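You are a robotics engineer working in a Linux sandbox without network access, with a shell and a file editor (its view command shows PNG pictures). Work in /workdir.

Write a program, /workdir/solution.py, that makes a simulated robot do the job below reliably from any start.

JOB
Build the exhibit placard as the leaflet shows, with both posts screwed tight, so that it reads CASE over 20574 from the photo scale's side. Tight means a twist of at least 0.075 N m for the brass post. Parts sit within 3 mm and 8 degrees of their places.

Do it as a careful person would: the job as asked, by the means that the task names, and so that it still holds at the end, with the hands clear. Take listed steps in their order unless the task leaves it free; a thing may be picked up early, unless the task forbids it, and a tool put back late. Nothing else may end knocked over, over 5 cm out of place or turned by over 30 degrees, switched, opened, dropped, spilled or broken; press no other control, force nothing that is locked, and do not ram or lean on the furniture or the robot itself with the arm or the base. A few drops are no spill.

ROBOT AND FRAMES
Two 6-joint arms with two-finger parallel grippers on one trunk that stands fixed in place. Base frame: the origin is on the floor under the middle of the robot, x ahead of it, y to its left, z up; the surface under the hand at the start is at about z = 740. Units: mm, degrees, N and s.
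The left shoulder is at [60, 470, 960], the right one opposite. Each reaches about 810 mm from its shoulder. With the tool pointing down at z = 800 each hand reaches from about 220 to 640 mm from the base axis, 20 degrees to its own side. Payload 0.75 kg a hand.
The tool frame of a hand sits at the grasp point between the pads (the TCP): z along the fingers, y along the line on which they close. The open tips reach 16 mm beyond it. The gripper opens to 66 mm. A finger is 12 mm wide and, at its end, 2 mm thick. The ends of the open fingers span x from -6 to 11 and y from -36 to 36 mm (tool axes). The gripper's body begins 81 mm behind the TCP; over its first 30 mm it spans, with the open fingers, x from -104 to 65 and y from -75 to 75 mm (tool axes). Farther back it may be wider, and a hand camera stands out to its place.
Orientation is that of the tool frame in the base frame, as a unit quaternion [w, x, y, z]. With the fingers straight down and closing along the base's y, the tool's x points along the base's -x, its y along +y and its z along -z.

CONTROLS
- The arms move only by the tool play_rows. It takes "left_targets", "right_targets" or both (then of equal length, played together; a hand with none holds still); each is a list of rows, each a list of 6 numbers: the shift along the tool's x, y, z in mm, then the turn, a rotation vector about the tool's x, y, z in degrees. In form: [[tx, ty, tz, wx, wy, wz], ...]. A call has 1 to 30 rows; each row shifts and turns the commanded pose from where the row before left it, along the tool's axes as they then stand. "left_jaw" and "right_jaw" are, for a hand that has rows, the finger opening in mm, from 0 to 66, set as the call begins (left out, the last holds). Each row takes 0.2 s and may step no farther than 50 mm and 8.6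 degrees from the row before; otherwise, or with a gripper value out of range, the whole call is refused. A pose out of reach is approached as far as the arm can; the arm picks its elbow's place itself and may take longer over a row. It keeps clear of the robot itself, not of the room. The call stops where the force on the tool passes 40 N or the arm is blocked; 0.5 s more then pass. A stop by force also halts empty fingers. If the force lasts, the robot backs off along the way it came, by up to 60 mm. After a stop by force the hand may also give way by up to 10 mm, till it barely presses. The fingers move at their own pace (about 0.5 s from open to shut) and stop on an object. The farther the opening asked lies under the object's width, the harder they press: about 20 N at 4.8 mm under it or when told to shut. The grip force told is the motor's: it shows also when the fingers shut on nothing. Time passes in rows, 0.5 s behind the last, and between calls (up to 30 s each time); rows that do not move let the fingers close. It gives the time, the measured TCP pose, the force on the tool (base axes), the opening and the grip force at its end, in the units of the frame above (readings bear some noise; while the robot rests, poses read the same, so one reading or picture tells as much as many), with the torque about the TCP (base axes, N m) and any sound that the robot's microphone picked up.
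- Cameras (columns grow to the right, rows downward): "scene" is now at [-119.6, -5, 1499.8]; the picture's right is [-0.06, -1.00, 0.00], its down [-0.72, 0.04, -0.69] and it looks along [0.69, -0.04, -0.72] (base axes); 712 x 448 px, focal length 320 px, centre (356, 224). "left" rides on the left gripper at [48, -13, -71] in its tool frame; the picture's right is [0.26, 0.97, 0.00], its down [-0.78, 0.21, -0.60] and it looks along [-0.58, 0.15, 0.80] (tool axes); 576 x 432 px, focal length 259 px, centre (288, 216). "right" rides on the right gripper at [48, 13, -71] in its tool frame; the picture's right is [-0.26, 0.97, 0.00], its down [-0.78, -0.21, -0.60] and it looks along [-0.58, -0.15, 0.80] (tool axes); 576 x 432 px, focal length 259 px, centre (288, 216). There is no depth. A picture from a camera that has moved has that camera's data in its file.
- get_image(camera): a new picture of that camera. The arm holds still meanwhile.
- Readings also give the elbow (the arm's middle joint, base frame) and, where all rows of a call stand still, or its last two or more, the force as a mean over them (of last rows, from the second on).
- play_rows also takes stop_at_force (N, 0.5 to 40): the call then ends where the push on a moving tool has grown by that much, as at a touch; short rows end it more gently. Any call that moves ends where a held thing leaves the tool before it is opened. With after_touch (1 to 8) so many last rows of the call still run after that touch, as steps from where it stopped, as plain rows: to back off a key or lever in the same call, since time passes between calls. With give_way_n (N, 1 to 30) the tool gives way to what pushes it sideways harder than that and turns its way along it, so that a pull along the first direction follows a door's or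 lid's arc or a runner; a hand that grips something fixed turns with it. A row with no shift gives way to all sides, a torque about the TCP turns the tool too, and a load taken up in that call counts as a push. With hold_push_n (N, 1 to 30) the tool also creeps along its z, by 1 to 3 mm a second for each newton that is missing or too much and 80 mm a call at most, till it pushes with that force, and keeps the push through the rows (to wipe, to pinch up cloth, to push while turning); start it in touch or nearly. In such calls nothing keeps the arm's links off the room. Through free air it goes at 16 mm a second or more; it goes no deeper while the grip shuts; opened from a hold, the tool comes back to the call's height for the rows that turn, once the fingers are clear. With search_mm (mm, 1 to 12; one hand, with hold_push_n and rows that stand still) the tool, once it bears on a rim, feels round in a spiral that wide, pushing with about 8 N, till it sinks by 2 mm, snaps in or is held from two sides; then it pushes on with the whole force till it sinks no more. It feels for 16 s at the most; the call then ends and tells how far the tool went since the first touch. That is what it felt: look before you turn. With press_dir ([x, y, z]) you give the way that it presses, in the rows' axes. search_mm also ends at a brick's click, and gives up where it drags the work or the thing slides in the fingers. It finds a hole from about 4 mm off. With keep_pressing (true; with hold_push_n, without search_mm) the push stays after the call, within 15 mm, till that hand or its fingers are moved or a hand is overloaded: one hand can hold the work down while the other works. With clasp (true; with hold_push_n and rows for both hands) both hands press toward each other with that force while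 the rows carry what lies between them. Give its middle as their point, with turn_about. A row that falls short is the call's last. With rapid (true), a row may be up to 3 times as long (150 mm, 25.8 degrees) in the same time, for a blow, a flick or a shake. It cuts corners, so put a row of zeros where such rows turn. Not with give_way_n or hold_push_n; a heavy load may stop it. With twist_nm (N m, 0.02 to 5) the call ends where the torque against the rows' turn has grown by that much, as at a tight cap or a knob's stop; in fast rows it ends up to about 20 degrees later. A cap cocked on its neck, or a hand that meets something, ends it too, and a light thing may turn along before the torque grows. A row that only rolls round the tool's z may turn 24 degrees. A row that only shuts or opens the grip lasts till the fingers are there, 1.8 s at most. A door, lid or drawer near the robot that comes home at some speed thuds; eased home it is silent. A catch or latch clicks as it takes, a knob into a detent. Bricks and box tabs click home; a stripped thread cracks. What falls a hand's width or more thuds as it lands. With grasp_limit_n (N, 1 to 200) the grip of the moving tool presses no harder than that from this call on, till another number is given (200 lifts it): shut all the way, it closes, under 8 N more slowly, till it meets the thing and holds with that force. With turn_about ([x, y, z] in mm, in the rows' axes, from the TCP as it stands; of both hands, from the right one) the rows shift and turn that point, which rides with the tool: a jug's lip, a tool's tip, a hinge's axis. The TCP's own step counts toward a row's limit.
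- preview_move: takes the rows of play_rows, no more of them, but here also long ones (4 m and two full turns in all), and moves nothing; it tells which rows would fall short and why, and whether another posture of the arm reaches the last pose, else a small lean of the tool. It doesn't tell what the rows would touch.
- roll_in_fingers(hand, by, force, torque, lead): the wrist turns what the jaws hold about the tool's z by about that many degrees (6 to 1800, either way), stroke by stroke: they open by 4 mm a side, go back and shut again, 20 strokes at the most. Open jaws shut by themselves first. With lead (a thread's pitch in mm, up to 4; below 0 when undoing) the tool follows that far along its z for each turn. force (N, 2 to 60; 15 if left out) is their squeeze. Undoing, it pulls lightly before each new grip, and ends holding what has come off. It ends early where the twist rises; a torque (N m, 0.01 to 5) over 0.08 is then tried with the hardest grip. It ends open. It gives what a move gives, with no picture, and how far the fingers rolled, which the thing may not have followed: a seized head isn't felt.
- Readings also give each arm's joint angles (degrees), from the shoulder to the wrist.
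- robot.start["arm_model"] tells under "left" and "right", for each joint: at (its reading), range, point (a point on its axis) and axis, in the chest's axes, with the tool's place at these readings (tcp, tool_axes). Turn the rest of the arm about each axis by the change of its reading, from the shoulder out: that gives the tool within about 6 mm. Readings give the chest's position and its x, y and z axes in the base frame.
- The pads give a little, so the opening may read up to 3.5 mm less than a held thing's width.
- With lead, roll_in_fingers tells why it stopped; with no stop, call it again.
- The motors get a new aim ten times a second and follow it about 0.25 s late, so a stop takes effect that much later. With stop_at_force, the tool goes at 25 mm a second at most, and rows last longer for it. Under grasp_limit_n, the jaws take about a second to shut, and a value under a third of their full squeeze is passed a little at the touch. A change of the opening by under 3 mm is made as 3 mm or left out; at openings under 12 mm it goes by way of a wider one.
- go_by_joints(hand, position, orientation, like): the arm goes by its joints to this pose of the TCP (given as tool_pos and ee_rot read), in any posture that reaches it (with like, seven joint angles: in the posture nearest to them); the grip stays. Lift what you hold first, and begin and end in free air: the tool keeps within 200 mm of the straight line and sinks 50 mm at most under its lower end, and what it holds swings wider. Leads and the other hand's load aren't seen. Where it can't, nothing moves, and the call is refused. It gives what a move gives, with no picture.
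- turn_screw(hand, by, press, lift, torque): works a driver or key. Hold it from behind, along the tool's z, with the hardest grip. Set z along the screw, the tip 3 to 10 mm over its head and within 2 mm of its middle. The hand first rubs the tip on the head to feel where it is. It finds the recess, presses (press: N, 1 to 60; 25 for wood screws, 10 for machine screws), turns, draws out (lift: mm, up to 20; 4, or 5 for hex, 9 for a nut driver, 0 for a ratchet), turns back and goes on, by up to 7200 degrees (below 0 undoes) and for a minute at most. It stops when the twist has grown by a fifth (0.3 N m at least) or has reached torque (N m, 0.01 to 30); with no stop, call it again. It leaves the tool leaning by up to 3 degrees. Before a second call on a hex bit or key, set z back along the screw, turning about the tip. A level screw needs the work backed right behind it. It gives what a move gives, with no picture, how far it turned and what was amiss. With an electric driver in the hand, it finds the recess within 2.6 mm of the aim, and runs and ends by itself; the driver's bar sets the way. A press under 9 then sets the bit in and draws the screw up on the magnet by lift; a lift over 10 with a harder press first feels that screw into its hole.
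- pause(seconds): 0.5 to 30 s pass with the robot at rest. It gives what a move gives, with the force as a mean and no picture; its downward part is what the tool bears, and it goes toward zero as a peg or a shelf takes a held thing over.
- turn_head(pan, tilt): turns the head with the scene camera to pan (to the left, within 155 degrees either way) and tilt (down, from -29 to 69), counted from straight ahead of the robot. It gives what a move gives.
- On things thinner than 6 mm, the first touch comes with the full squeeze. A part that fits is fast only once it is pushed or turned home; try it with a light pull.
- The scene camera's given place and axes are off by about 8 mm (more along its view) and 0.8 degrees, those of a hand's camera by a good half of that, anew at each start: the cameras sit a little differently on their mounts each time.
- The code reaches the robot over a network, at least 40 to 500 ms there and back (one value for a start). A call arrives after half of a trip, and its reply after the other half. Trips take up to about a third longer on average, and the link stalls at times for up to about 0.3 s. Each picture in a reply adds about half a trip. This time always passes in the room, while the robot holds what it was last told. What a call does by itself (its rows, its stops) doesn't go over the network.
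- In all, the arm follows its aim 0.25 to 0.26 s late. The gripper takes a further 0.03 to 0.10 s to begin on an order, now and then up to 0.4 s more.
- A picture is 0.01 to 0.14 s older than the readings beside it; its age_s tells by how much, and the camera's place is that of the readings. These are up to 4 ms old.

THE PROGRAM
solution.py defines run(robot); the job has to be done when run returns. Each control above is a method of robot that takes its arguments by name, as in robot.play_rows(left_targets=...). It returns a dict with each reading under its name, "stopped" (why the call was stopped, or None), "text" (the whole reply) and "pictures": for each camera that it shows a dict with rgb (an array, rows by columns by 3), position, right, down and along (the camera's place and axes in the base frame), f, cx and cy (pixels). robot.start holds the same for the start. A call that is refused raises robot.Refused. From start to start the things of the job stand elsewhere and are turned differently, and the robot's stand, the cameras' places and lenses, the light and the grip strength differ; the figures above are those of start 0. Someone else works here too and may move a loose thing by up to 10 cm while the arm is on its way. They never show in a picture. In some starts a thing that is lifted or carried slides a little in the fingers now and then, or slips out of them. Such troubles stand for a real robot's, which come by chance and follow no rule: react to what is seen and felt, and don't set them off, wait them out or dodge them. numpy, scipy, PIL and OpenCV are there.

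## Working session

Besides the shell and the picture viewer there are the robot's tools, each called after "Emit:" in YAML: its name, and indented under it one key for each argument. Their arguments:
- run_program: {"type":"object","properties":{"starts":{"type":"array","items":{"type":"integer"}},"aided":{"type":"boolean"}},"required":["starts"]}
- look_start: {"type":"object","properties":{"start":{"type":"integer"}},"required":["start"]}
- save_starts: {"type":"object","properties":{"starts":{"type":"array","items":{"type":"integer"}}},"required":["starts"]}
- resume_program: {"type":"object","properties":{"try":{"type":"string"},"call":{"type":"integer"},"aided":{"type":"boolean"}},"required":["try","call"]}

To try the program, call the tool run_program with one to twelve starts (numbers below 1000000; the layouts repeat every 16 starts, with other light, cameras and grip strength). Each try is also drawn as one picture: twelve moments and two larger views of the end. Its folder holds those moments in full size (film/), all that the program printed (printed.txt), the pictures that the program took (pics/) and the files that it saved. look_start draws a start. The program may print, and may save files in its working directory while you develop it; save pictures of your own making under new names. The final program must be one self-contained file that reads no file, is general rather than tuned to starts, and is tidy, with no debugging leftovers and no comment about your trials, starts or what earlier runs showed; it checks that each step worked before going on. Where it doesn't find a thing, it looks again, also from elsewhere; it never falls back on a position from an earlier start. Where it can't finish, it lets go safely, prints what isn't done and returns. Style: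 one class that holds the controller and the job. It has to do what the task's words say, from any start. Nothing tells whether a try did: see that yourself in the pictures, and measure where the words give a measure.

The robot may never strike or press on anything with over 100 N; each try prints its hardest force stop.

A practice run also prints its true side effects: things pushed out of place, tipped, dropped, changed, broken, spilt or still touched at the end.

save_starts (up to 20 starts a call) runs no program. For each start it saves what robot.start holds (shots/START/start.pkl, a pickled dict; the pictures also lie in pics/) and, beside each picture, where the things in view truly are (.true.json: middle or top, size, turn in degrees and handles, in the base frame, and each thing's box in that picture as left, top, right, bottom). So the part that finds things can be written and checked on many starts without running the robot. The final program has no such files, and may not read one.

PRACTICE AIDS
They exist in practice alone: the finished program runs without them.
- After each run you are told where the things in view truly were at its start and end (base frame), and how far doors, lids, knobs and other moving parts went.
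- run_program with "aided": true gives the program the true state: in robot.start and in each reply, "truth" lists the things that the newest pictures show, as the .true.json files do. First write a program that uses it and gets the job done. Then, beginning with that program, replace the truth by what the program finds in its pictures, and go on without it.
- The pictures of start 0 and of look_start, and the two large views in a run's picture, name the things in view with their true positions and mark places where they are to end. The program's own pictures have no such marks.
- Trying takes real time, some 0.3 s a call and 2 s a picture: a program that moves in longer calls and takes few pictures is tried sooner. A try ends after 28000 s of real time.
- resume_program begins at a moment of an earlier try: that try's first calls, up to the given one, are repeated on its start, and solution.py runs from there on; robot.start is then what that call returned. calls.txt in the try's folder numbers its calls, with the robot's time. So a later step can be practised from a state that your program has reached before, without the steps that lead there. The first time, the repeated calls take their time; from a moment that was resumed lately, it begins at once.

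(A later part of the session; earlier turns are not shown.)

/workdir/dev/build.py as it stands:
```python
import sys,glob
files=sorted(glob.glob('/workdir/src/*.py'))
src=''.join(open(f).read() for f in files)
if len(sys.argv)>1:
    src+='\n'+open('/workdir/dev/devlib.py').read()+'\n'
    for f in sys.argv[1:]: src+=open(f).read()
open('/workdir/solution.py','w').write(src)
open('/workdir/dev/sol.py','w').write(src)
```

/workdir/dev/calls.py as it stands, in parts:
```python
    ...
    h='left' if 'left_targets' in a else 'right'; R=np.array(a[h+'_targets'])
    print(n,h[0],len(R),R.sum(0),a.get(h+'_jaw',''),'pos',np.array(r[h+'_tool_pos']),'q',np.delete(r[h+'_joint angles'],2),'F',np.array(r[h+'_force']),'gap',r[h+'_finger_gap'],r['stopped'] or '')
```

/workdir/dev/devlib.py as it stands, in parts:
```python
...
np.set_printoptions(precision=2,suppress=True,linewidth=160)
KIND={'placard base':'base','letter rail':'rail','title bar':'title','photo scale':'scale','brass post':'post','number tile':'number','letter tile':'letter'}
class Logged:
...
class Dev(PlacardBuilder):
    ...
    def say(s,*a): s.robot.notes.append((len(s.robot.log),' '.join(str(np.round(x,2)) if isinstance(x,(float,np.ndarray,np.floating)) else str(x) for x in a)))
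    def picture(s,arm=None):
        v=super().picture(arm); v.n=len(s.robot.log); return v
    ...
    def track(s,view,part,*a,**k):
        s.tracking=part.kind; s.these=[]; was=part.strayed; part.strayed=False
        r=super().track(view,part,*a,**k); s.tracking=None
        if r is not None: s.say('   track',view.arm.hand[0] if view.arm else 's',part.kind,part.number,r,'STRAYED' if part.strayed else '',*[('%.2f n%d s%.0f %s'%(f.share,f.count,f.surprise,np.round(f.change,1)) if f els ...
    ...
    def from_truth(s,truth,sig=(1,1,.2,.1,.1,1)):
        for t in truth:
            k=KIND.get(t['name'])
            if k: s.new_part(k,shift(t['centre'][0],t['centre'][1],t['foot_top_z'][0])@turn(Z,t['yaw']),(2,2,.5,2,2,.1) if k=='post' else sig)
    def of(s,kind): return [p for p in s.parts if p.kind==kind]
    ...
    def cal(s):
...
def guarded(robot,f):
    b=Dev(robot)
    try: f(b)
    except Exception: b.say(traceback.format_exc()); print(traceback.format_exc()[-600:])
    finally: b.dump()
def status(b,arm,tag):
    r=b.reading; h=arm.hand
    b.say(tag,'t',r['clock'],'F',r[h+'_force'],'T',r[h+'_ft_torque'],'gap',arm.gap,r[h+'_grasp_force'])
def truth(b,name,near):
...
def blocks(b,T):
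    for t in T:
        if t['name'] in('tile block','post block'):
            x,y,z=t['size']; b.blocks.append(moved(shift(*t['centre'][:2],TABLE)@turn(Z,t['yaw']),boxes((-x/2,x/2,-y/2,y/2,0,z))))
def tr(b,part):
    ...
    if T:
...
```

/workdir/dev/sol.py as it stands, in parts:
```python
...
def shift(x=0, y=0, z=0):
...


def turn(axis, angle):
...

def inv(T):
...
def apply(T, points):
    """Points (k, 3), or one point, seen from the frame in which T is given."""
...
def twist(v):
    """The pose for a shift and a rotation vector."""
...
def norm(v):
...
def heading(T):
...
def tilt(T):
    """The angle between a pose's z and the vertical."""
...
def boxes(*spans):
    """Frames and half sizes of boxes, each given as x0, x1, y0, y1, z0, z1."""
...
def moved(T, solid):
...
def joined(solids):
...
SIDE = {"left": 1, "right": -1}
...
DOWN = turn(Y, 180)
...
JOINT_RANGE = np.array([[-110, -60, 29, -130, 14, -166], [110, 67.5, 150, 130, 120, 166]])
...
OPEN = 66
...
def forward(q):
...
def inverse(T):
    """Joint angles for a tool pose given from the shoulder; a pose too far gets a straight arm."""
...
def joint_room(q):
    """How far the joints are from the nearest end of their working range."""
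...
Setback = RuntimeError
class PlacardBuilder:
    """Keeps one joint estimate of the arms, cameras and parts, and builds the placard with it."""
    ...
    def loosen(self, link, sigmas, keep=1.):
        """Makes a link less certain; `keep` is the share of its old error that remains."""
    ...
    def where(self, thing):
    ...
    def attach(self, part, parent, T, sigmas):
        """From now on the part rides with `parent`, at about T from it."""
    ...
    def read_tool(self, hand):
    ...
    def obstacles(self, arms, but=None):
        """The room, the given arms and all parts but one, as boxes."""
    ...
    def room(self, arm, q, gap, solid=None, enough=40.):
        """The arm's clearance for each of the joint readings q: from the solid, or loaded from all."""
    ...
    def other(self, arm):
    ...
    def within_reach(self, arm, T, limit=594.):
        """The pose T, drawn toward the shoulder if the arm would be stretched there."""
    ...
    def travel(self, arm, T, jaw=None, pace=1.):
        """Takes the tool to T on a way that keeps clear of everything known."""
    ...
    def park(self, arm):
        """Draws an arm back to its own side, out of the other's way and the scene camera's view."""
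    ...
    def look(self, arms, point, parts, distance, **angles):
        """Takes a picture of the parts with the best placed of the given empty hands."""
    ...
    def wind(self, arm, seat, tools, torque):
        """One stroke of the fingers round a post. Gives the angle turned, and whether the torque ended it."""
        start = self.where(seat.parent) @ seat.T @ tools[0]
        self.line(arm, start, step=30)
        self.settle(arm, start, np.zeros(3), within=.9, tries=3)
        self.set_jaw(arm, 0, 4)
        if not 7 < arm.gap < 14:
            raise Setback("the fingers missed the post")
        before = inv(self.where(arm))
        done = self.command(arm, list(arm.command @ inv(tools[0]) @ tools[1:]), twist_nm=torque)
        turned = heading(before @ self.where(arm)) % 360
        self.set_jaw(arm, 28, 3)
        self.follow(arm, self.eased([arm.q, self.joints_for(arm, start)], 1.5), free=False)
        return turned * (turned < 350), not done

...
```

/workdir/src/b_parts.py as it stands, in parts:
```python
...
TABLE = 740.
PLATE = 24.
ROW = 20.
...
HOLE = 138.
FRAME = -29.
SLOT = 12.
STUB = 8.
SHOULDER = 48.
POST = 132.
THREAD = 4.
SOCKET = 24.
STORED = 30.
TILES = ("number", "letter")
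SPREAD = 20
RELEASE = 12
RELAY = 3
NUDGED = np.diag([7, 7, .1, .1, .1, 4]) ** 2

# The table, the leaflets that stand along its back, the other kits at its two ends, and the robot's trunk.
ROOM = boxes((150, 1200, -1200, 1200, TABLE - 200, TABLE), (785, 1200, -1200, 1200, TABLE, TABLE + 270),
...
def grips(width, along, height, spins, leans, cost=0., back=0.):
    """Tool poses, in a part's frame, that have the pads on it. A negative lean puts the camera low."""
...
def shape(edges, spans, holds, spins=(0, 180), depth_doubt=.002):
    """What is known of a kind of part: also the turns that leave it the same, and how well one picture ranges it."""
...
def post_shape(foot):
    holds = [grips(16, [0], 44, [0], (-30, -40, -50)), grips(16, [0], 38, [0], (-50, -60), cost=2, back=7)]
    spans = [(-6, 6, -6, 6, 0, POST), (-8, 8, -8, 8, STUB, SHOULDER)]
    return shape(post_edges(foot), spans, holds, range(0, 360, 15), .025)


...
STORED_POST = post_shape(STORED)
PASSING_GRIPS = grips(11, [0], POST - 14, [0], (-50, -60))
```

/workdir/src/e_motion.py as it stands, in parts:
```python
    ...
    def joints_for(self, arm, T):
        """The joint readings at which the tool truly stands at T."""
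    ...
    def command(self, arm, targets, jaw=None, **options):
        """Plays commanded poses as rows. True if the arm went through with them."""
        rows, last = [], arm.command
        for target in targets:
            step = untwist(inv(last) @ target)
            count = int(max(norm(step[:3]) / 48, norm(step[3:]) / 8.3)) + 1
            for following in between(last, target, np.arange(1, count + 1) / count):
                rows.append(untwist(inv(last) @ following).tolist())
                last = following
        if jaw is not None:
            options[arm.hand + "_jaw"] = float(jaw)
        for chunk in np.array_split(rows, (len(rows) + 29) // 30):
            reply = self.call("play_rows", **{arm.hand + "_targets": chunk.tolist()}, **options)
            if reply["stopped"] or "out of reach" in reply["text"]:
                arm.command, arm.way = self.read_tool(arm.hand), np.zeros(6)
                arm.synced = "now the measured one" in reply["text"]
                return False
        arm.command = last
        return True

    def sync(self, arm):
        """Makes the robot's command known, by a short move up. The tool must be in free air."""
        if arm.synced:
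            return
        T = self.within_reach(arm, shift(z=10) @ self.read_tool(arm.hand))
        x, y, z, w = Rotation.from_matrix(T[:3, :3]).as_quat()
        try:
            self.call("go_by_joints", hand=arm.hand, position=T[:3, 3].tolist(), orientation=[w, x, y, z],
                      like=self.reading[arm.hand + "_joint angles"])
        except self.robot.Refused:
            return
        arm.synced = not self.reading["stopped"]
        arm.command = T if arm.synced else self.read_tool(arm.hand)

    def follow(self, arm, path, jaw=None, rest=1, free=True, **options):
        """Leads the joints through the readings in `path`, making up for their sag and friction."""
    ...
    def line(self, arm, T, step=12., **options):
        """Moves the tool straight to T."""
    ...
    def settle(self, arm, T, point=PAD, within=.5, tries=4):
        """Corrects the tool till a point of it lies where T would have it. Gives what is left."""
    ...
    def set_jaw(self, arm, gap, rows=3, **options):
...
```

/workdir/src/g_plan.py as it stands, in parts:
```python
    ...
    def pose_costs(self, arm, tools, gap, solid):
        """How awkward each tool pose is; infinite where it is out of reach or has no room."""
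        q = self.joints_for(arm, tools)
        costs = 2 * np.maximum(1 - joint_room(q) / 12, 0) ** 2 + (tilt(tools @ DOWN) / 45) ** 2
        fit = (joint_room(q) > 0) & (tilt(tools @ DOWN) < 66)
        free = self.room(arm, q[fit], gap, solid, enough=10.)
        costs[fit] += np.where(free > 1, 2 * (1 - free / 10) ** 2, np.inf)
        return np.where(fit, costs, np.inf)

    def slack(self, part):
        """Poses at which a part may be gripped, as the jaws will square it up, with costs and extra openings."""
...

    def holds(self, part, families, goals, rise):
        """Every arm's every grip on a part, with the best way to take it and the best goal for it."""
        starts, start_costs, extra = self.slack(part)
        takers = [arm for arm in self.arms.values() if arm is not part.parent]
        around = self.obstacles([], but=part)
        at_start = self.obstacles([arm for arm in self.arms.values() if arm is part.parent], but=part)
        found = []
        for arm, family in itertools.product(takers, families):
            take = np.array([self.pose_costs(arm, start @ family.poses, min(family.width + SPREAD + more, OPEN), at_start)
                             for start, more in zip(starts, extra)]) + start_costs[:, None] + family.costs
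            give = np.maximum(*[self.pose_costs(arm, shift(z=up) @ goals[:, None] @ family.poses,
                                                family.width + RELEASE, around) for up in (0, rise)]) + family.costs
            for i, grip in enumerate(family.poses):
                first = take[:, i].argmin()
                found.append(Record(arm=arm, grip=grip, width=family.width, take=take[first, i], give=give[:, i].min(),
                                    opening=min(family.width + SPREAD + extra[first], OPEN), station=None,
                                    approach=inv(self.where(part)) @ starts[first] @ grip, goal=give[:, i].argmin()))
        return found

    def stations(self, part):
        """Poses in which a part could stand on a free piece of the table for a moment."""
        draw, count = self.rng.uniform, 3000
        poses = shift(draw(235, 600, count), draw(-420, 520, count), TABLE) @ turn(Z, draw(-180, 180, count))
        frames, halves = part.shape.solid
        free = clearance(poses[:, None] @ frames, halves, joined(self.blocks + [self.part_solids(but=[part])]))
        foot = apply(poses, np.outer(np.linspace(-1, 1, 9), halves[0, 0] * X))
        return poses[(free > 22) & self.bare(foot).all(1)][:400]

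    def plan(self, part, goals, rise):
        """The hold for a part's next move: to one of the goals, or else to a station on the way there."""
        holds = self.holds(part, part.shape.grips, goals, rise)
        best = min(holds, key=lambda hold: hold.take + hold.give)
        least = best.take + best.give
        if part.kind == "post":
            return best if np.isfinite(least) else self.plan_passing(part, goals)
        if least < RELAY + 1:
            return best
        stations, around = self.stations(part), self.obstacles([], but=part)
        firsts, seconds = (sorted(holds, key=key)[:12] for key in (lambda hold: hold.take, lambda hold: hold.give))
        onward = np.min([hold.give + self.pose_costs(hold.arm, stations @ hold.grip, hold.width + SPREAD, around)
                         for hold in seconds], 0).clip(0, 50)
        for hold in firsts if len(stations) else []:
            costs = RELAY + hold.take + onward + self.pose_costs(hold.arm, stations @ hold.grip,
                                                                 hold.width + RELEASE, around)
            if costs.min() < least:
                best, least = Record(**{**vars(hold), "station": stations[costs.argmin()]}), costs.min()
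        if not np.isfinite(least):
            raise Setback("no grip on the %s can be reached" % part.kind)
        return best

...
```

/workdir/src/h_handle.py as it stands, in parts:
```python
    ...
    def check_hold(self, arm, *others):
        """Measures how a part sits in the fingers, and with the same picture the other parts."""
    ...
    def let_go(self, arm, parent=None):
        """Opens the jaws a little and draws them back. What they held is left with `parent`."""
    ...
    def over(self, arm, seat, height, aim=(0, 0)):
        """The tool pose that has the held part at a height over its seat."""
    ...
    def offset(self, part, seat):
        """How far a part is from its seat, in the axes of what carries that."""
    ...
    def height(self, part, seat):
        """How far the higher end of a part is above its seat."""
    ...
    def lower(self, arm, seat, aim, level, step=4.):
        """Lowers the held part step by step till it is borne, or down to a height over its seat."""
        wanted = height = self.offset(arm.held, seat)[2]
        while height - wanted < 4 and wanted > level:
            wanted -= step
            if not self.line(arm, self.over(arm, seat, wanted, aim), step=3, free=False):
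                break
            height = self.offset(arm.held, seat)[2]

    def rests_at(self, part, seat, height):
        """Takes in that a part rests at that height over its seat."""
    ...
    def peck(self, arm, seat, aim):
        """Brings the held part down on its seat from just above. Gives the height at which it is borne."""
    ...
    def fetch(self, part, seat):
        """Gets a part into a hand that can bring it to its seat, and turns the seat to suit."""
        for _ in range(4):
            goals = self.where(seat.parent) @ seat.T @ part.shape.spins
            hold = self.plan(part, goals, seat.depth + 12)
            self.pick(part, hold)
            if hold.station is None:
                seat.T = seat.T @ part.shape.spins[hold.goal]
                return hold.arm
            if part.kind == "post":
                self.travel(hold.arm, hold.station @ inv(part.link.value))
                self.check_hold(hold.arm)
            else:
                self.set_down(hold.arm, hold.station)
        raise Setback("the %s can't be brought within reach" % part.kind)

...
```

```bash
cd /workdir && python3 - <<'E'
def sub(p,*pairs):
    s=open(p).read()
    for a,b in pairs:
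        assert a in s,(p,a); s=s.replace(a,b)
    open(p,'w').write(s)
sub('src/b_parts.py',("STUB = 8.","STUB = 10."),("SHOULDER = 48.","SHOULDER = 50."),("SOCKET = 24.","SOCKET = 22."),
    ("RELAY = 3\n","RELAY = 3\nHOVER = 16\nSCALE_ROLL = 28\n"),("grips(16, [0], 44,","grips(16, [0], 45,"))
sub('src/e_motion.py',('''                arm.command, arm.way = self.read_tool(arm.hand), np.zeros(6)
                arm.synced = "now the measured one" in reply["text"]
''','''                arm.command, arm.way, arm.synced = self.read_tool(arm.hand), np.zeros(6), False
'''),("        arm.synced = not self.reading[\"stopped\"]\n","        arm.synced, arm.trim = not self.reading[\"stopped\"], arm.trim * arm.synced\n"))
sub('src/g_plan.py',("costs = 2 * np.maximum(1 - joint_room(q) / 12, 0) ** 2 + (tilt(tools @ DOWN) / 45) ** 2",
 "stretch = np.maximum(JOINT_RANGE[0, 2] + 24 - q[..., 2], 0) / 24\n        costs = 2 * np.maximum(1 - joint_room(q) / 12, 0) ** 2 + stretch ** 2 + (tilt(tools @ DOWN) / 45) ** 2"))
s=open('src/g_plan.py').read()
a=s.index("    def holds("); b=s.index("    def stations")
s=s[:a]+'''    def holds(self, part, families, seat):
        """Every arm's every grip on a part, with the best way to take it and the best turn of it in its seat."""
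        starts, start_costs, extra = self.slack(part)
        goals = self.where(seat.parent) @ seat.T @ part.shape.spins
        takers = [arm for arm in self.arms.values() if arm is not part.parent]
        at_start = self.obstacles([arm for arm in self.arms.values() if arm is part.parent], but=part)
        at_seat = joined([self.obstacles([], but=part)] + seat.beside)
        found = []
        for arm, family in itertools.product(takers, families):
            take = np.array([self.pose_costs(arm, start @ family.poses, min(family.width + SPREAD + more, OPEN), at_start)
                             for start, more in zip(starts, extra)]) + start_costs[:, None] + family.costs
            give = np.maximum(*[self.pose_costs(arm, shift(z=up) @ goals[:, None] @ family.poses,
                                                family.width + RELEASE, at_seat) for up in (0, seat.depth + HOVER)])
            give += family.costs + (1 - goals[:, None, :3, 0] @ self.where(part)[:3, 0]) / 20
            for i, grip in enumerate(family.poses):
                first = take[:, i].argmin()
                found.append(Record(arm=arm, grip=grip, width=family.width, take=take[first, i], give=give[:, i].min(),
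                                    opening=min(family.width + SPREAD + extra[first], OPEN), station=None,
                                    approach=inv(self.where(part)) @ starts[first] @ grip,
                                    spin=part.shape.spins[give[:, i].argmin()]))
        return found

'''+s[b:]
a=s.index("    def plan(")
s=s[:a]+'''    def plan(self, part, seat, direct=True):
        """The hold for a part's next move: to its seat, or else to a station on the way there."""
        holds = self.holds(part, part.shape.grips, seat)
        best = min(holds, key=lambda hold: hold.take + hold.give)
        least = best.take + best.give if direct else np.inf
        if part.kind == "post":
            return best if np.isfinite(least) else self.plan_passing(part, seat)
        if least < RELAY + 1:
            return best
        stations, now = self.stations(part), self.obstacles([], but=part)
        firsts, seconds = (sorted(holds, key=key)[:12] for key in (lambda hold: hold.take, lambda hold: hold.give))
        onward = np.min([hold.give + self.pose_costs(hold.arm, stations @ hold.grip, hold.width + SPREAD,
                                                     joined([now] + seat.beside)) for hold in seconds], 0).clip(0, 50)
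        for hold in firsts if len(stations) else []:
            costs = RELAY + hold.take + onward + self.pose_costs(hold.arm, stations @ hold.grip, hold.width + RELEASE, now)
            if costs.min() < least:
                best, least = Record(**{**vars(hold), "station": stations[costs.argmin()]}), costs.min()
        if not np.isfinite(least):
            raise Setback("no grip on the %s can be reached" % part.kind)
        return best

    def plan_passing(self, post, seat):
        """A hold on a post's top, and the place in the air where the other hand can take it over."""
        hold = min(self.holds(post, [PASSING_GRIPS], seat), key=lambda hold: hold.take)
        if not np.isfinite(hold.take) or post.parent in self.arms.values():
            raise Setback("no grip on the post can be reached")
        hold.station = shift(330, 0, TABLE + 130) @ turn(Z, -70 * SIDE[hold.arm.hand])
        return hold

'''
open('src/g_plan.py','w').write(s)
sub('src/h_handle.py',('''            goals = self.where(seat.parent) @ seat.T @ part.shape.spins
            hold = self.plan(part, goals, seat.depth + 12)
''','''            hold = self.plan(part, seat)
'''),("seat.T @ part.shape.spins[hold.goal]","seat.T @ hold.spin"),
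('''        while height - wanted < 4 and wanted > level:
''','''        while height - wanted < (4 if arm.force[2] > 5 else 8) and wanted > level:
'''))
E
cat > src/j_steps.py <<'E'

    # ------------------------------------------------------------ the steps

    @staticmethod
    def seat(parent, T, depth):
        """A place on a part; what goes there comes straight down into it by `depth`."""
        return Record(parent=parent, T=T, depth=depth, beside=[])

    def bring(self, arm, seat):
        """Carries the held part to its seat. A bar hides that from the hand, so it halts short for a look."""
        part = arm.held
        if part.kind in BARS:
            self.travel(arm, self.over(arm, seat, seat.depth + HOVER + 8, (0, -60)))
            self.check_hold(arm, seat.parent)
        self.travel(arm, self.over(arm, seat, seat.depth + HOVER))
        self.check_hold(arm, seat.parent)

    def insert(self, arm, seat):
        """Puts the held part into its seat, trying afresh whenever it lands on the rim."""
        part, aim = arm.held, np.zeros(2)
        self.bring(arm, seat)
        part.strayed = True
        for attempt in range(14):
            if part.kind == "post" and part.strayed:
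                # One picture ranges a post poorly; standing it beside its hole gives its true height.
                part.strayed = False
                self.peck(arm, seat, (0, -8))
                self.rests_at(part, seat, seat.depth)
            scatter = self.rng.normal(size=2) * min(attempt // 3, 3) * .4
            if self.peck(arm, seat, aim + scatter) < min(seat.depth / 2, 3.5):
                return
            aim = np.clip(aim - .5 * (self.offset(part, seat)[:2] - scatter), -2, 2)
        self.line(arm, self.over(arm, seat, seat.depth + HOVER))
        raise Setback("the %s doesn't go into its place" % part.kind)

    def put(self, part, seat):
        """Fetches a part and leaves it in its seat."""
        seat = Record(**vars(seat))
        arm = self.fetch(part, seat)
        self.insert(arm, seat)
        self.let_go(arm, seat.parent)
        self.track(self.picture(arm), part, .5)

    def plan_stroke(self, post, seat, height, across):
        """The arm, and its tool poses from the seat, for the longest stroke round a post with the least lean."""
        angles, around = np.arange(0, 720, 8), self.obstacles([], but=post)
        for lean in (0, 4, 7, 10, 13, 16):
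            options = []
            for arm, sign in itertools.product(self.arms.values(), (1, -1)):
                tools = shift(z=height) @ turn(Z, -angles) @ turn(Y, sign * lean) @ DOWN @ shift(-across)
                q = self.joints_for(arm, self.where(seat.parent) @ seat.T @ tools)
                good = (joint_room(q) > 0) & (self.room(arm, q, 30, around, 10.) > 4)
                good[1:] &= abs(np.diff(q[:, 5])) < 90
                options += [(arm, tools[run[1:]]) for run in np.split(np.arange(len(angles)), np.flatnonzero(~good))]
            arm, tools = max(options, key=lambda option: len(option[1]))
            if len(tools) > 9:
                return arm, tools
        raise Setback("the post's top is out of reach")

    def wind(self, arm, seat, tools, width, torque):
        """One stroke of the fingers round a post. Gives the angle turned, and whether the torque ended it."""
        self.loosen(seat.parent.link, [.4, .4, 0, 0, 0, .15])
        self.track(self.picture(arm), seat.parent, stray=NUDGED)
        start = self.where(seat.parent) @ seat.T @ tools[0]
        self.line(arm, start, step=8)
        self.settle(arm, start, np.zeros(3), within=.9, tries=3)
        self.set_jaw(arm, 0, 4)
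        if abs(arm.gap - width) > 3:
            raise Setback("the fingers missed the post")
        before, zero = self.where(arm), arm.zero.value
        path = inverse(forward(arm.q + zero) @ inv(tools[0]) @ tools[1:]) - zero
        done = self.follow(arm, path, rest=0, free=False, twist_nm=torque)
        turned = (heading(inv(before) @ self.where(arm)) + 15) % 360 - 15
        self.set_jaw(arm, 30, 3)
        back = self.where(seat.parent) @ seat.T @ tools[int(len(tools) * min(turned / 330, 1))::-1]
        self.follow(arm, self.joints_for(arm, back), free=False)
        return turned, not done

    def screw(self, post, seat):
        """Runs an entered post down by its shaft, then tightens it by its collar, where the grip gives more twist."""
        arm, tools = self.plan_stroke(post, seat, 82, 0)
        self.park(self.other(arm))
        self.travel(arm, self.within_reach(arm, self.where(seat.parent) @ seat.T @ shift(z=72) @ tools[0]), 40)
        self.track(self.picture(arm), seat.parent, stray=NUDGED)
        self.line(arm, self.where(seat.parent) @ seat.T @ tools[0])
        total = 0
        for _ in range(40):
            turned, stopped = self.wind(arm, seat, tools, 11, .05)
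            total += turned
            if stopped and total > 1000 or total > 2200:
                break
        first = tools[0] @ shift(-3, 0, 30)
        tools = turn(Z, -np.arange(0, 46, 3)) @ first
        for torque in (.08, .1, .12, .14, .17, .3):
            self.wind(arm, seat, tools, 16, torque)
        self.line(arm, self.within_reach(arm, shift(z=100) @ self.where(arm)))
        self.attach(post, seat.parent, seat.T @ shift(z=-THREAD), [.2, .2, 1, .3, .3, .1])

    def lay_scale(self, scale, seat):
        """The hand must lean away from the title, so the scale goes in by its front edge and tips back."""
        tilted = Record(**{**vars(seat), "T": seat.T @ shift(0, -10.5, 0) @ turn(X, SCALE_ROLL) @ shift(0, 12, 0)})
        arm = self.fetch(scale, tilted)
        self.bring(arm, tilted)
        self.peck(arm, tilted, (0, .5))
        self.let_go(arm, seat.parent)
        self.attach(scale, seat.parent, seat.T, [1.5, 1.5, 1.5, 6, 1, .6])
        self.track(self.picture(arm), scale, .5)
E
sed -i 's/^TILES = ("number", "letter")/TILES = ("number", "letter")\nBARS = ("rail", "title", "scale")/' src/b_parts.py
cat > dev/e10.py <<'E'
def _wind(s,arm,seat,tools,width,torque):
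    n=len(s.robot.log); r=PlacardBuilder.wind(s,arm,seat,tools,width,torque); h=arm.hand
    calls=[c for c in s.robot.log[n:] if c[0]=='play_rows']; i=[k for k,c in enumerate(calls) if 'twist_nm' in c[1]]
    s.picture(arm); T=s.robot.log[-1][2].get('truth',[]); P=apply(s.where(seat.parent)@seat.T,66*Z)
    y=[(t['yaw'],t['foot_top_z'][0]) for t in T if t['name']=='brass post' and norm(t['centre']-P)<20]; B=[(t['centre'][:2],t['yaw']) for t in T if t['name']=='placard base']
    s.say('WIND n',len(tools),'nm',torque,'%.0f %s'%r,'tz',[c[2][h+'_ft_torque'][2] for c in calls[i[0]-1:i[-1]+1]],'Fz',calls[i[0]-1][2][h+'_force'][2],'grip',calls[i[0]][2][h+'_grasp_force'],calls[i[0]-1][2][h+'_finger_gap'],calls[i[-1]][2][h+'_finger_gap'],y,B)
    return r
Dev.wind=_wind
def _peck(s,arm,seat,aim):
    s.hov=None; h=PlacardBuilder.peck(s,arm,seat,aim); tr(s,arm.held); s.say('PECK',arm.held.kind,'%.1f'%h,'aim',np.array(aim,float),'hover',s.hov[:3],'seen',s.offset(arm.held,seat),'F',arm.force); return h
def _lower(s,arm,seat,*a,**k):
    if s.hov is None: s.hov=s.offset(arm.held,seat)
    PlacardBuilder.lower(s,arm,seat,*a,**k)
Dev.peck=_peck; Dev.lower=_lower
def begin(b):
    b.from_truth(b.robot.start['truth']); blocks(b,[t for t in b.robot.start['truth'] if t['name']!='post block']); b.cal()
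    base=b.of('base')[0]; P=b.of('post')
    for p in P: p.shape=STORED_POST
    A,B=[b.where(p)[:3,3] for p in P]; b.blocks.append(moved(shift(*(A+B)[:2]/2,TABLE)@turn(Z,np.degrees(np.arctan2(*(A-B)[1::-1]))),boxes((-50,50,-22,22,0,36))))
    for arm in b.arms.values():
        b.park(b.other(arm))
        for k,(d,x) in enumerate((((260,320),0),((180,240),-90*SIDE[arm.hand]))):
            b.track(b.look([arm],apply(b.where(base),[x,0,20]),[base],d),base)
    v=b.look([b.arms['right']],(A+B)/2+70*Z,P,(150,200),elevation=(30,55))
    for p in P: b.track(v,p,.5)
    return base,P
def exp(b):
    base,P=begin(b)
    S=lambda p,x,y,z,d:b.seat(p,shift(x,y,z),d)
    def put(part,seat): b.put(part,seat); tr(b,part); b.say('PUT',part.kind,b.offset(part,seat))
    for post,s in zip(sorted(P,key=lambda p:-b.where(p)[1,3]),(-1,1)):
        seat=S(base,s*HOLE,ROW,PLATE-THREAD,THREAD); put(post,seat); b.screw(post,seat)
    put(b.of('rail')[0],S(base,0,ROW,PLATE+SHOULDER-2*THREAD,POST-SHOULDER))
    put(b.of('title')[0],S(base,0,ROW,PLATE+POST-2*THREAD-SOCKET,SOCKET))
    scale=b.of('scale')[0]; seat=S(base,0,FRAME,PLATE,4); b.lay_scale(scale,seat); tr(b,scale); b.say('PUT scale',b.offset(scale,seat)); tr(b,base)
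def run(robot): guarded(robot,exp)
E
sed -i 's/print(traceback.format_exc()\[-600:\])/print(traceback.format_exc()[-120:])/' dev/devlib.py
python3 dev/build.py dev/e10.py && python3 -c "
import sys; sys.path.insert(0,'dev'); import sol"
```

```text
(no output)
```

Emit:
run_program:
  starts: [0,2,15,10]
  aided: true

```text
start 0: the program ran to its end; ended at 908 s after 526 calls; force stops 0; side effects: none; picture: runs/017_start0/film.png
truly, at the start (base frame, mm): placard base middle [445.0, -22.0, 754.0], turned -96.0 degrees; number tile middle [310.0, 300.0, 765.0], turned 176.0 degrees; number tile middle [594.0, 287.0, 765.0], turned -42.0 degrees; number tile middle [314.0, 466.0, 765.0], turned 105.0 degrees; number tile middle [318.0, 374.0, 765.0], turned -73.0 degrees; number tile middle [330.0, 169.0, 765.0], turned -6.0 degrees; letter tile middle [443.0, 495.0, 765.0], turned 0.0 degrees; letter tile middle [634.0, 401.0, 765.0], turned 60.0 degrees; letter tile middle [659.0, 241.0, 765.0], turned 106.0 degrees; letter tile middle [632.0, 195.0, 765.0], turned -178.0 degrees; letter rail middle [303.0, -11.0, 749.0], turned -103.0 degrees; title bar middle [580.0, -52.0, 758.0], turned -94.0 degrees; photo scale middle [366.0, -392.0, 748.0], turned 109.0 degrees; brass post middle [495.0, -272.0, 812.0], turned -105.0 degrees; brass post middle [479.0, -330.0, 812.0], turned -105.0 degrees; tile block middle [450.0, 315.0, 748.0], turned -90.0 degrees
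truly, at the end (base frame, mm): placard base middle [443.0, -22.0, 754.0], turned -96.0 degrees; number tile middle [310.0, 300.0, 765.0], turned 176.0 degrees; number tile middle [594.0, 287.0, 765.0], turned -42.0 degrees; number tile middle [314.0, 466.0, 765.0], turned 105.0 degrees; number tile middle [318.0, 374.0, 765.0], turned -73.0 degrees; number tile middle [330.0, 169.0, 765.0], turned -6.0 degrees; letter tile middle [443.0, 495.0, 765.0], turned 0.0 degrees; letter tile middle [634.0, 401.0, 765.0], turned 60.0 degrees; letter tile middle [659.0, 241.0, 765.0], turned 106.0 degrees; letter tile middle [632.0, 195.0, 765.0], turned -178.0 degrees; letter rail middle [463.0, -23.0, 815.0], turned -96.0 degrees; title bar middle [463.0, -23.0, 884.0], turned -96.0 degrees; photo scale middle [285.0, 12.0, 748.0], turned 86.0 degrees; brass post middle [478.0, 113.0, 822.0], turned 37.0 degrees; swab carton middle [395.0, 690.0, 750.0], turned -6.0 degrees; tile block middle [450.0, 315.0, 748.0], turned -90.0 degrees
raise Setback("the %s can't be brought within reach" % part.kind)
RuntimeError: the scale can't be brought within reach

start 2: the program ran to its end; ended at 924 s after 514 calls; force stops 0; side effects: none; picture: runs/017_start2/film.png
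truly, at the start (base frame, mm): placard base middle [445.0, 65.0, 754.0], turned -91.0 degrees; number tile middle [594.0, 108.0, 765.0], turned -163.0 degrees; number tile middle [601.0, 478.0, 765.0], turned -16.0 degrees; number tile middle [276.0, 171.0, 765.0], turned 44.0 degrees; number tile middle [495.0, 511.0, 765.0], turned -161.0 degrees; number tile middle [606.0, 24.0, 765.0], turned -68.0 degrees; letter tile middle [638.0, 213.0, 765.0], turned -166.0 degrees; letter tile middle [289.0, 380.0, 765.0], turned 108.0 degrees; letter tile middle [293.0, 253.0, 765.0], turned 137.0 degrees; letter tile middle [573.0, 283.0, 765.0], turned 133.0 degrees; letter rail middle [350.0, 91.0, 749.0], turned -88.0 degrees; title bar middle [574.0, -262.0, 758.0], turned -96.0 degrees; photo scale middle [329.0, -257.0, 748.0], turned -59.0 degrees; brass post middle [484.0, -211.0, 812.0], turned -76.0 degrees; brass post middle [498.0, -269.0, 812.0], turned -76.0 degrees; tile block middle [450.0, 365.0, 748.0], turned -90.0 degrees
truly, at the end (base frame, mm): placard base middle [442.0, 65.0, 754.0], turned -92.0 degrees; number tile middle [594.0, 108.0, 765.0], turned -163.0 degrees; number tile middle [601.0, 478.0, 765.0], turned -16.0 degrees; number tile middle [276.0, 171.0, 765.0], turned 44.0 degrees; number tile middle [495.0, 511.0, 765.0], turned -161.0 degrees; number tile middle [606.0, 24.0, 765.0], turned -68.0 degrees; letter tile middle [638.0, 213.0, 765.0], turned -166.0 degrees; letter tile middle [289.0, 380.0, 765.0], turned 108.0 degrees; letter tile middle [293.0, 253.0, 765.0], turned 137.0 degrees; letter tile middle [573.0, 283.0, 765.0], turned 133.0 degrees; letter rail middle [462.0, 65.0, 815.0], turned -92.0 degrees; title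 bar middle [463.0, 64.0, 884.0], turned -92.0 degrees; photo scale middle [543.0, -350.0, 748.0], turned -125.0 degrees; brass post middle [466.0, 203.0, 822.0], turned 57.0 degrees; brass post middle [458.0, -73.0, 822.0], turned 89.0 degrees; post block middle [492.0, -242.0, 758.0], turned -75.0 degrees
raise Setback("the %s can't be brought within reach" % part.kind)
RuntimeError: the scale can't be brought within reach

start 15: the program ran to its end; ended at 408 s after 211 calls; force stops 0; side effects: ep post0 is still touched; picture: runs/017_start15/film.png
truly, at the start (base frame, mm): placard base middle [459.0, -105.0, 754.0], turned -95.0 degrees; number tile middle [529.0, 93.0, 765.0], turned 23.0 degrees; number tile middle [330.0, 250.0, 765.0], turned -163.0 degrees; number tile middle [473.0, 359.0, 765.0], turned -118.0 degrees; number tile middle [294.0, 157.0, 765.0], turned -121.0 degrees; number tile middle [512.0, 157.0, 772.0], turned -90.0 degrees; letter tile middle [376.0, 418.0, 765.0], turned 74.0 degrees; letter tile middle [263.0, 230.0, 765.0], turned 88.0 degrees; letter tile middle [683.0, 209.0, 765.0], turned -167.0 degrees; letter tile middle [571.0, 337.0, 765.0], turned -7.0 degrees; letter rail middle [339.0, -91.0, 749.0], turned -84.0 degrees; title bar middle [582.0, -96.0, 758.0], turned 91.0 degrees; photo scale middle [377.0, -442.0, 748.0], turned -3.0 degrees; brass post middle [527.0, -317.0, 812.0], turned -102.0 degrees; brass post middle [515.0, -376.0, 812.0], turned -102.0 degrees; tile block middle [450.0, 215.0, 748.0], turned -90.0 degrees
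truly, at the end (base frame, mm): placard base middle [459.0, -104.0, 754.0], turned -95.0 degrees; number tile middle [529.0, 93.0, 765.0], turned 23.0 degrees; number tile middle [330.0, 250.0, 765.0], turned -163.0 degrees; number tile middle [294.0, 157.0, 765.0], turned -121.0 degrees; number tile middle [512.0, 157.0, 772.0], turned -90.0 degrees; letter tile middle [376.0, 418.0, 765.0], turned 74.0 degrees; letter tile middle [263.0, 230.0, 765.0], turned 88.0 degrees; letter tile middle [683.0, 209.0, 765.0], turned -167.0 degrees; letter tile middle [571.0, 337.0, 765.0], turned -7.0 degrees; letter rail middle [339.0, -91.0, 749.0], turned -84.0 degrees; title bar middle [582.0, -96.0, 758.0], turned 91.0 degrees; photo scale middle [377.0, -442.0, 748.0], turned -3.0 degrees; brass post middle [491.0, 31.0, 822.0], turned -24.0 degrees; brass post middle [515.0, -376.0, 812.0], turned -101.0 degrees; tile block middle [450.0, 215.0, 748.0], turned -90.0 degrees; leaflet middle [749.0, -80.0, 873.0], turned -94.0 degrees
tion.py", line 1221, in wind
    raise Setback("the fingers missed the post")
RuntimeError: the fingers missed the post

start 10: the program ran to its end; ended at 790 s after 511 calls; force stops 0; side effects: ep post1 is still touched; picture: runs/017_start10/film.png
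truly, at the start (base frame, mm): placard base middle [496.0, 85.0, 754.0], turned -88.0 degrees; number tile middle [354.0, 235.0, 765.0], turned -158.0 degrees; number tile middle [638.0, 422.0, 765.0], turned 15.0 degrees; number tile middle [305.0, 417.0, 765.0], turned -33.0 degrees; number tile middle [577.0, 322.0, 765.0], turned -38.0 degrees; number tile middle [578.0, 441.0, 765.0], turned 105.0 degrees; letter tile middle [294.0, 243.0, 765.0], turned 153.0 degrees; letter tile middle [633.0, 327.0, 765.0], turned -98.0 degrees; letter tile middle [628.0, 234.0, 765.0], turned -21.0 degrees; letter tile middle [608.0, 79.0, 765.0], turned 81.0 degrees; letter rail middle [374.0, -3.0, 749.0], turned -92.0 degrees; title bar middle [637.0, -137.0, 758.0], turned -86.0 degrees; photo scale middle [400.0, -270.0, 748.0], turned -135.0 degrees; brass post middle [530.0, -144.0, 812.0], turned -86.0 degrees; brass post middle [535.0, -204.0, 812.0], turned -86.0 degrees; tile block middle [450.0, 365.0, 748.0], turned -90.0 degrees
truly, at the end (base frame, mm): placard base middle [496.0, 85.0, 754.0], turned -89.0 degrees; number tile middle [354.0, 235.0, 765.0], turned -158.0 degrees; number tile middle [638.0, 422.0, 765.0], turned 15.0 degrees; number tile middle [305.0, 417.0, 765.0], turned -33.0 degrees; number tile middle [577.0, 322.0, 765.0], turned -38.0 degrees; number tile middle [578.0, 441.0, 765.0], turned 105.0 degrees; letter tile middle [294.0, 243.0, 765.0], turned 153.0 degrees; letter tile middle [633.0, 327.0, 765.0], turned -98.0 degrees; letter tile middle [628.0, 234.0, 765.0], turned -21.0 degrees; letter tile middle [608.0, 79.0, 765.0], turned 81.0 degrees; letter rail middle [374.0, -3.0, 749.0], turned -92.0 degrees; title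 bar middle [637.0, -137.0, 758.0], turned -86.0 degrees; photo scale middle [400.0, -270.0, 748.0], turned -135.0 degrees; brass post middle [513.0, 223.0, 822.0], turned 46.0 degrees; brass post middle [518.0, -53.0, 822.0], turned -62.0 degrees; post block middle [534.0, -176.0, 758.0], turned -85.0 degrees
tion.py", line 1221, in wind
    raise Setback("the fingers missed the post")
RuntimeError: the fingers missed the post
```

```bash
cd /workdir && for s in 0 2 15 10; do echo "== $s"; grep -h "WIND" runs/017_start$s/notes.txt | grep -v "0.05 [0-9]* False" | sed 's/WIND n//; s/\.0\b//g' | cut -c1-130; grep -h "PECK [rt]\|PECK scale" runs/017_start$s/notes.txt | cut -c1-130; grep -ci crack runs/017_start$s/notes.txt; done
```

```text
== 0
156  41 nm 0.05 18 True tz [-0.04, -0.11] Fz -0.6 grip 20 11.2 11.5 [(48, 756)] [([444, -21], -96)]
165  16 nm 0.08 45 False tz [0.08, 0.16] Fz 2.8 grip 19.8 15.1 15.4 [(37, 756)] [([444, -21], -96)]
173  16 nm 0.1 7 True tz [-0.14, -0.08] Fz 6 grip 20.2 15.1 15.4 [(37, 756)] [([444, -21], -96)]
183  16 nm 0.12 9 True tz [-0.02, -0.11] Fz 3 grip 20.1 15.1 15.1 [(37, 756)] [([444, -21], -96)]
193  16 nm 0.14 8 True tz [-0.09, -0.09] Fz 0.8 grip 20.6 15.1 15.1 [(38, 756)] [([444, -21], -96)]
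200  16 nm 0.17 44 False tz [-0.17, 0.11] Fz 5.3 grip 19.6 15.1 15.4 [(38, 756)] [([444, -21], -96)]
207  16 nm 0.3 44 False tz [-0.08, 0.12] Fz 2.1 grip 19.5 15.1 15.1 [(38, 756)] [([444, -21], -96)]
322  42 nm 0.05 127 True tz [-0.01, -0.14] Fz 0.4 grip 20 11.2 11.2 [(-59, 756)] [([443, -22], -96)]
332  16 nm 0.08 12 True tz [0, -0.18] Fz 2.7 grip 20 15.4 15.4 [(-70, 756)] [([443, -22], -96)]
339  16 nm 0.1 20 True tz [-0.04, -0.12] Fz 2.2 grip 19.9 15.4 15.4 [(-76, 756)] [([443, -22], -96)]
346  16 nm 0.12 44 False tz [-0.02, 0.19] Fz 4.6 grip 20.1 15.1 15.4 [(-77, 756)] [([443, -22], -96)]
356  16 nm 0.14 44 False tz [-0.06, 0.17] Fz 1.1 grip 19.8 15.1 15.4 [(-81, 756)] [([443, -22], -96)]
365  16 nm 0.17 45 False tz [0.06, 0.19] Fz 4.6 grip 20.1 15.4 15.4 [(-81, 756)] [([443, -22], -96)]
374  16 nm 0.3 45 False tz [-0.08, 0.13] Fz 0.8 grip 20.2 15.4 15.4 [(-81, 756)] [([443, -22], -96)]
422 PECK rail 2.1 aim [0. 0.] hover [-0.14  0.3  85.91] seen [-0.27  1.15  1.97 -0.04 -0.06 -0.1 ] F [-10. -11.  10.]
455 PECK title 1.0 aim [0. 0.] hover [-0.15 -1.82 24.24] seen [-0.4   1.57  0.89  0.48 -0.04 -0.2 ] F [-2.2 -6.2 11.5]
0
== 2
134  42 nm 0.05 137 True tz [-0.06, -0.09] Fz -1.6 grip 32.8 11 11 [(73, 756)] [([443, 66], -91)]
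143  16 nm 0.08 9 True tz [-0.02, -0.17] Fz 0.7 grip 32.4 15 15 [(66, 756)] [([443, 66], -91)]
151  16 nm 0.1 44 False tz [0.1, 0.22] Fz 0.6 grip 32.8 15 15 [(57, 756)] [([443, 66], -91)]
158  16 nm 0.12 2 True tz [-0.08, -0.15] Fz 2.9 grip 33 15 15 [(57, 756)] [([443, 66], -91)]
166  16 nm 0.14 3 True tz [-0.06, -0.12] Fz 0.2 grip 32.7 15 15 [(57, 756)] [([443, 66], -91)]
174  16 nm 0.17 3 True tz [-0.02, -0.12] Fz 5.8 grip 32.7 15 15 [(57, 756)] [([443, 66], -91)]
182  16 nm 0.3 45 False tz [0.05, 0.26] Fz 3.4 grip 32.7 15 15 [(57, 756)] [([443, 66], -91)]
308  42 nm 0.05 79 True tz [-0.07, -0.06] Fz 0.7 grip 33.1 11 11 [(142, 756)] [([442, 65], -92)]
317  16 nm 0.08 45 False tz [0.07, 0.22] Fz 2.5 grip 32.8 15 15 [(98, 756)] [([442, 65], -92)]
327  16 nm 0.1 9 True tz [0.06, -0.22] Fz 4.1 grip 33.4 15 15 [(89, 756)] [([442, 65], -92)]
334  16 nm 0.12 2 True tz [-0.01, -0.18] Fz 3 grip 32.9 15 15 [(89, 756)] [([442, 65], -92)]
341  16 nm 0.14 4 True tz [0.01, -0.12] Fz 0.3 grip 32.9 15 15 [(89, 756)] [([442, 65], -92)]
348  16 nm 0.17 45 False tz [0.01, 0.25] Fz 0.6 grip 32.6 15 15 [(89, 756)] [([442, 65], -92)]
358  16 nm 0.3 44 False tz [0.04, 0.22] Fz 2.1 grip 32.6 15 15 [(89, 756)] [([442, 65], -92)]
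409 PECK rail 1.7 aim [0. 0.] hover [ 0.87  0.06 87.58] seen [ 0.57  0.75  1.23 -0.09 -0.18 -0.18] F [ 0.2 -0.6  7.7]
443 PECK title 0.8 aim [0. 0.] hover [ 0.2  -0.29 24.58] seen [-2.07  0.34  0.53  0.15  0.12  0.02] F [-0.1  1.2  6.3]
0
== 15
205  13 nm 0.05 15 True tz [-0.09, -0.16] Fz 4.5 grip 32.6 11 11 [(-26, 756)] [([459, -105], -95)]
0
== 10
248  42 nm 0.05 121 True tz [-0.04, -0.1] Fz 3.3 grip 33 10.9 11.2 [(54, 756)] [([497, 85], -89)]
258  16 nm 0.08 3 True tz [-0.02, -0.23] Fz -0.3 grip 33.5 15.1 15.1 [(53, 756)] [([497, 85], -89)]
268  16 nm 0.1 16 True tz [0.06, -0.11] Fz 2.6 grip 32.8 15.1 15.1 [(46, 756)] [([496, 85], -89)]
278  16 nm 0.12 45 False tz [0.07, 0.22] Fz 0.6 grip 33.4 15.1 15.1 [(46, 756)] [([496, 85], -89)]
288  16 nm 0.14 44 False tz [0.06, 0.22] Fz -1.1 grip 32.8 15.1 15.1 [(46, 756)] [([496, 85], -89)]
298  16 nm 0.17 11 True tz [0.03, -0.23] Fz 2.5 grip 33 15.1 15.1 [(46, 756)] [([496, 85], -89)]
305  16 nm 0.3 44 False tz [0.08, 0.23] Fz 0.1 grip 32.5 15.1 15.1 [(46, 756)] [([496, 85], -89)]
505  12 nm 0.05 9 True tz [-0.02, -0.11] Fz 2.5 grip 33 10.9 10.9 [(-62, 756)] [([495, 85], -89)]
0
```

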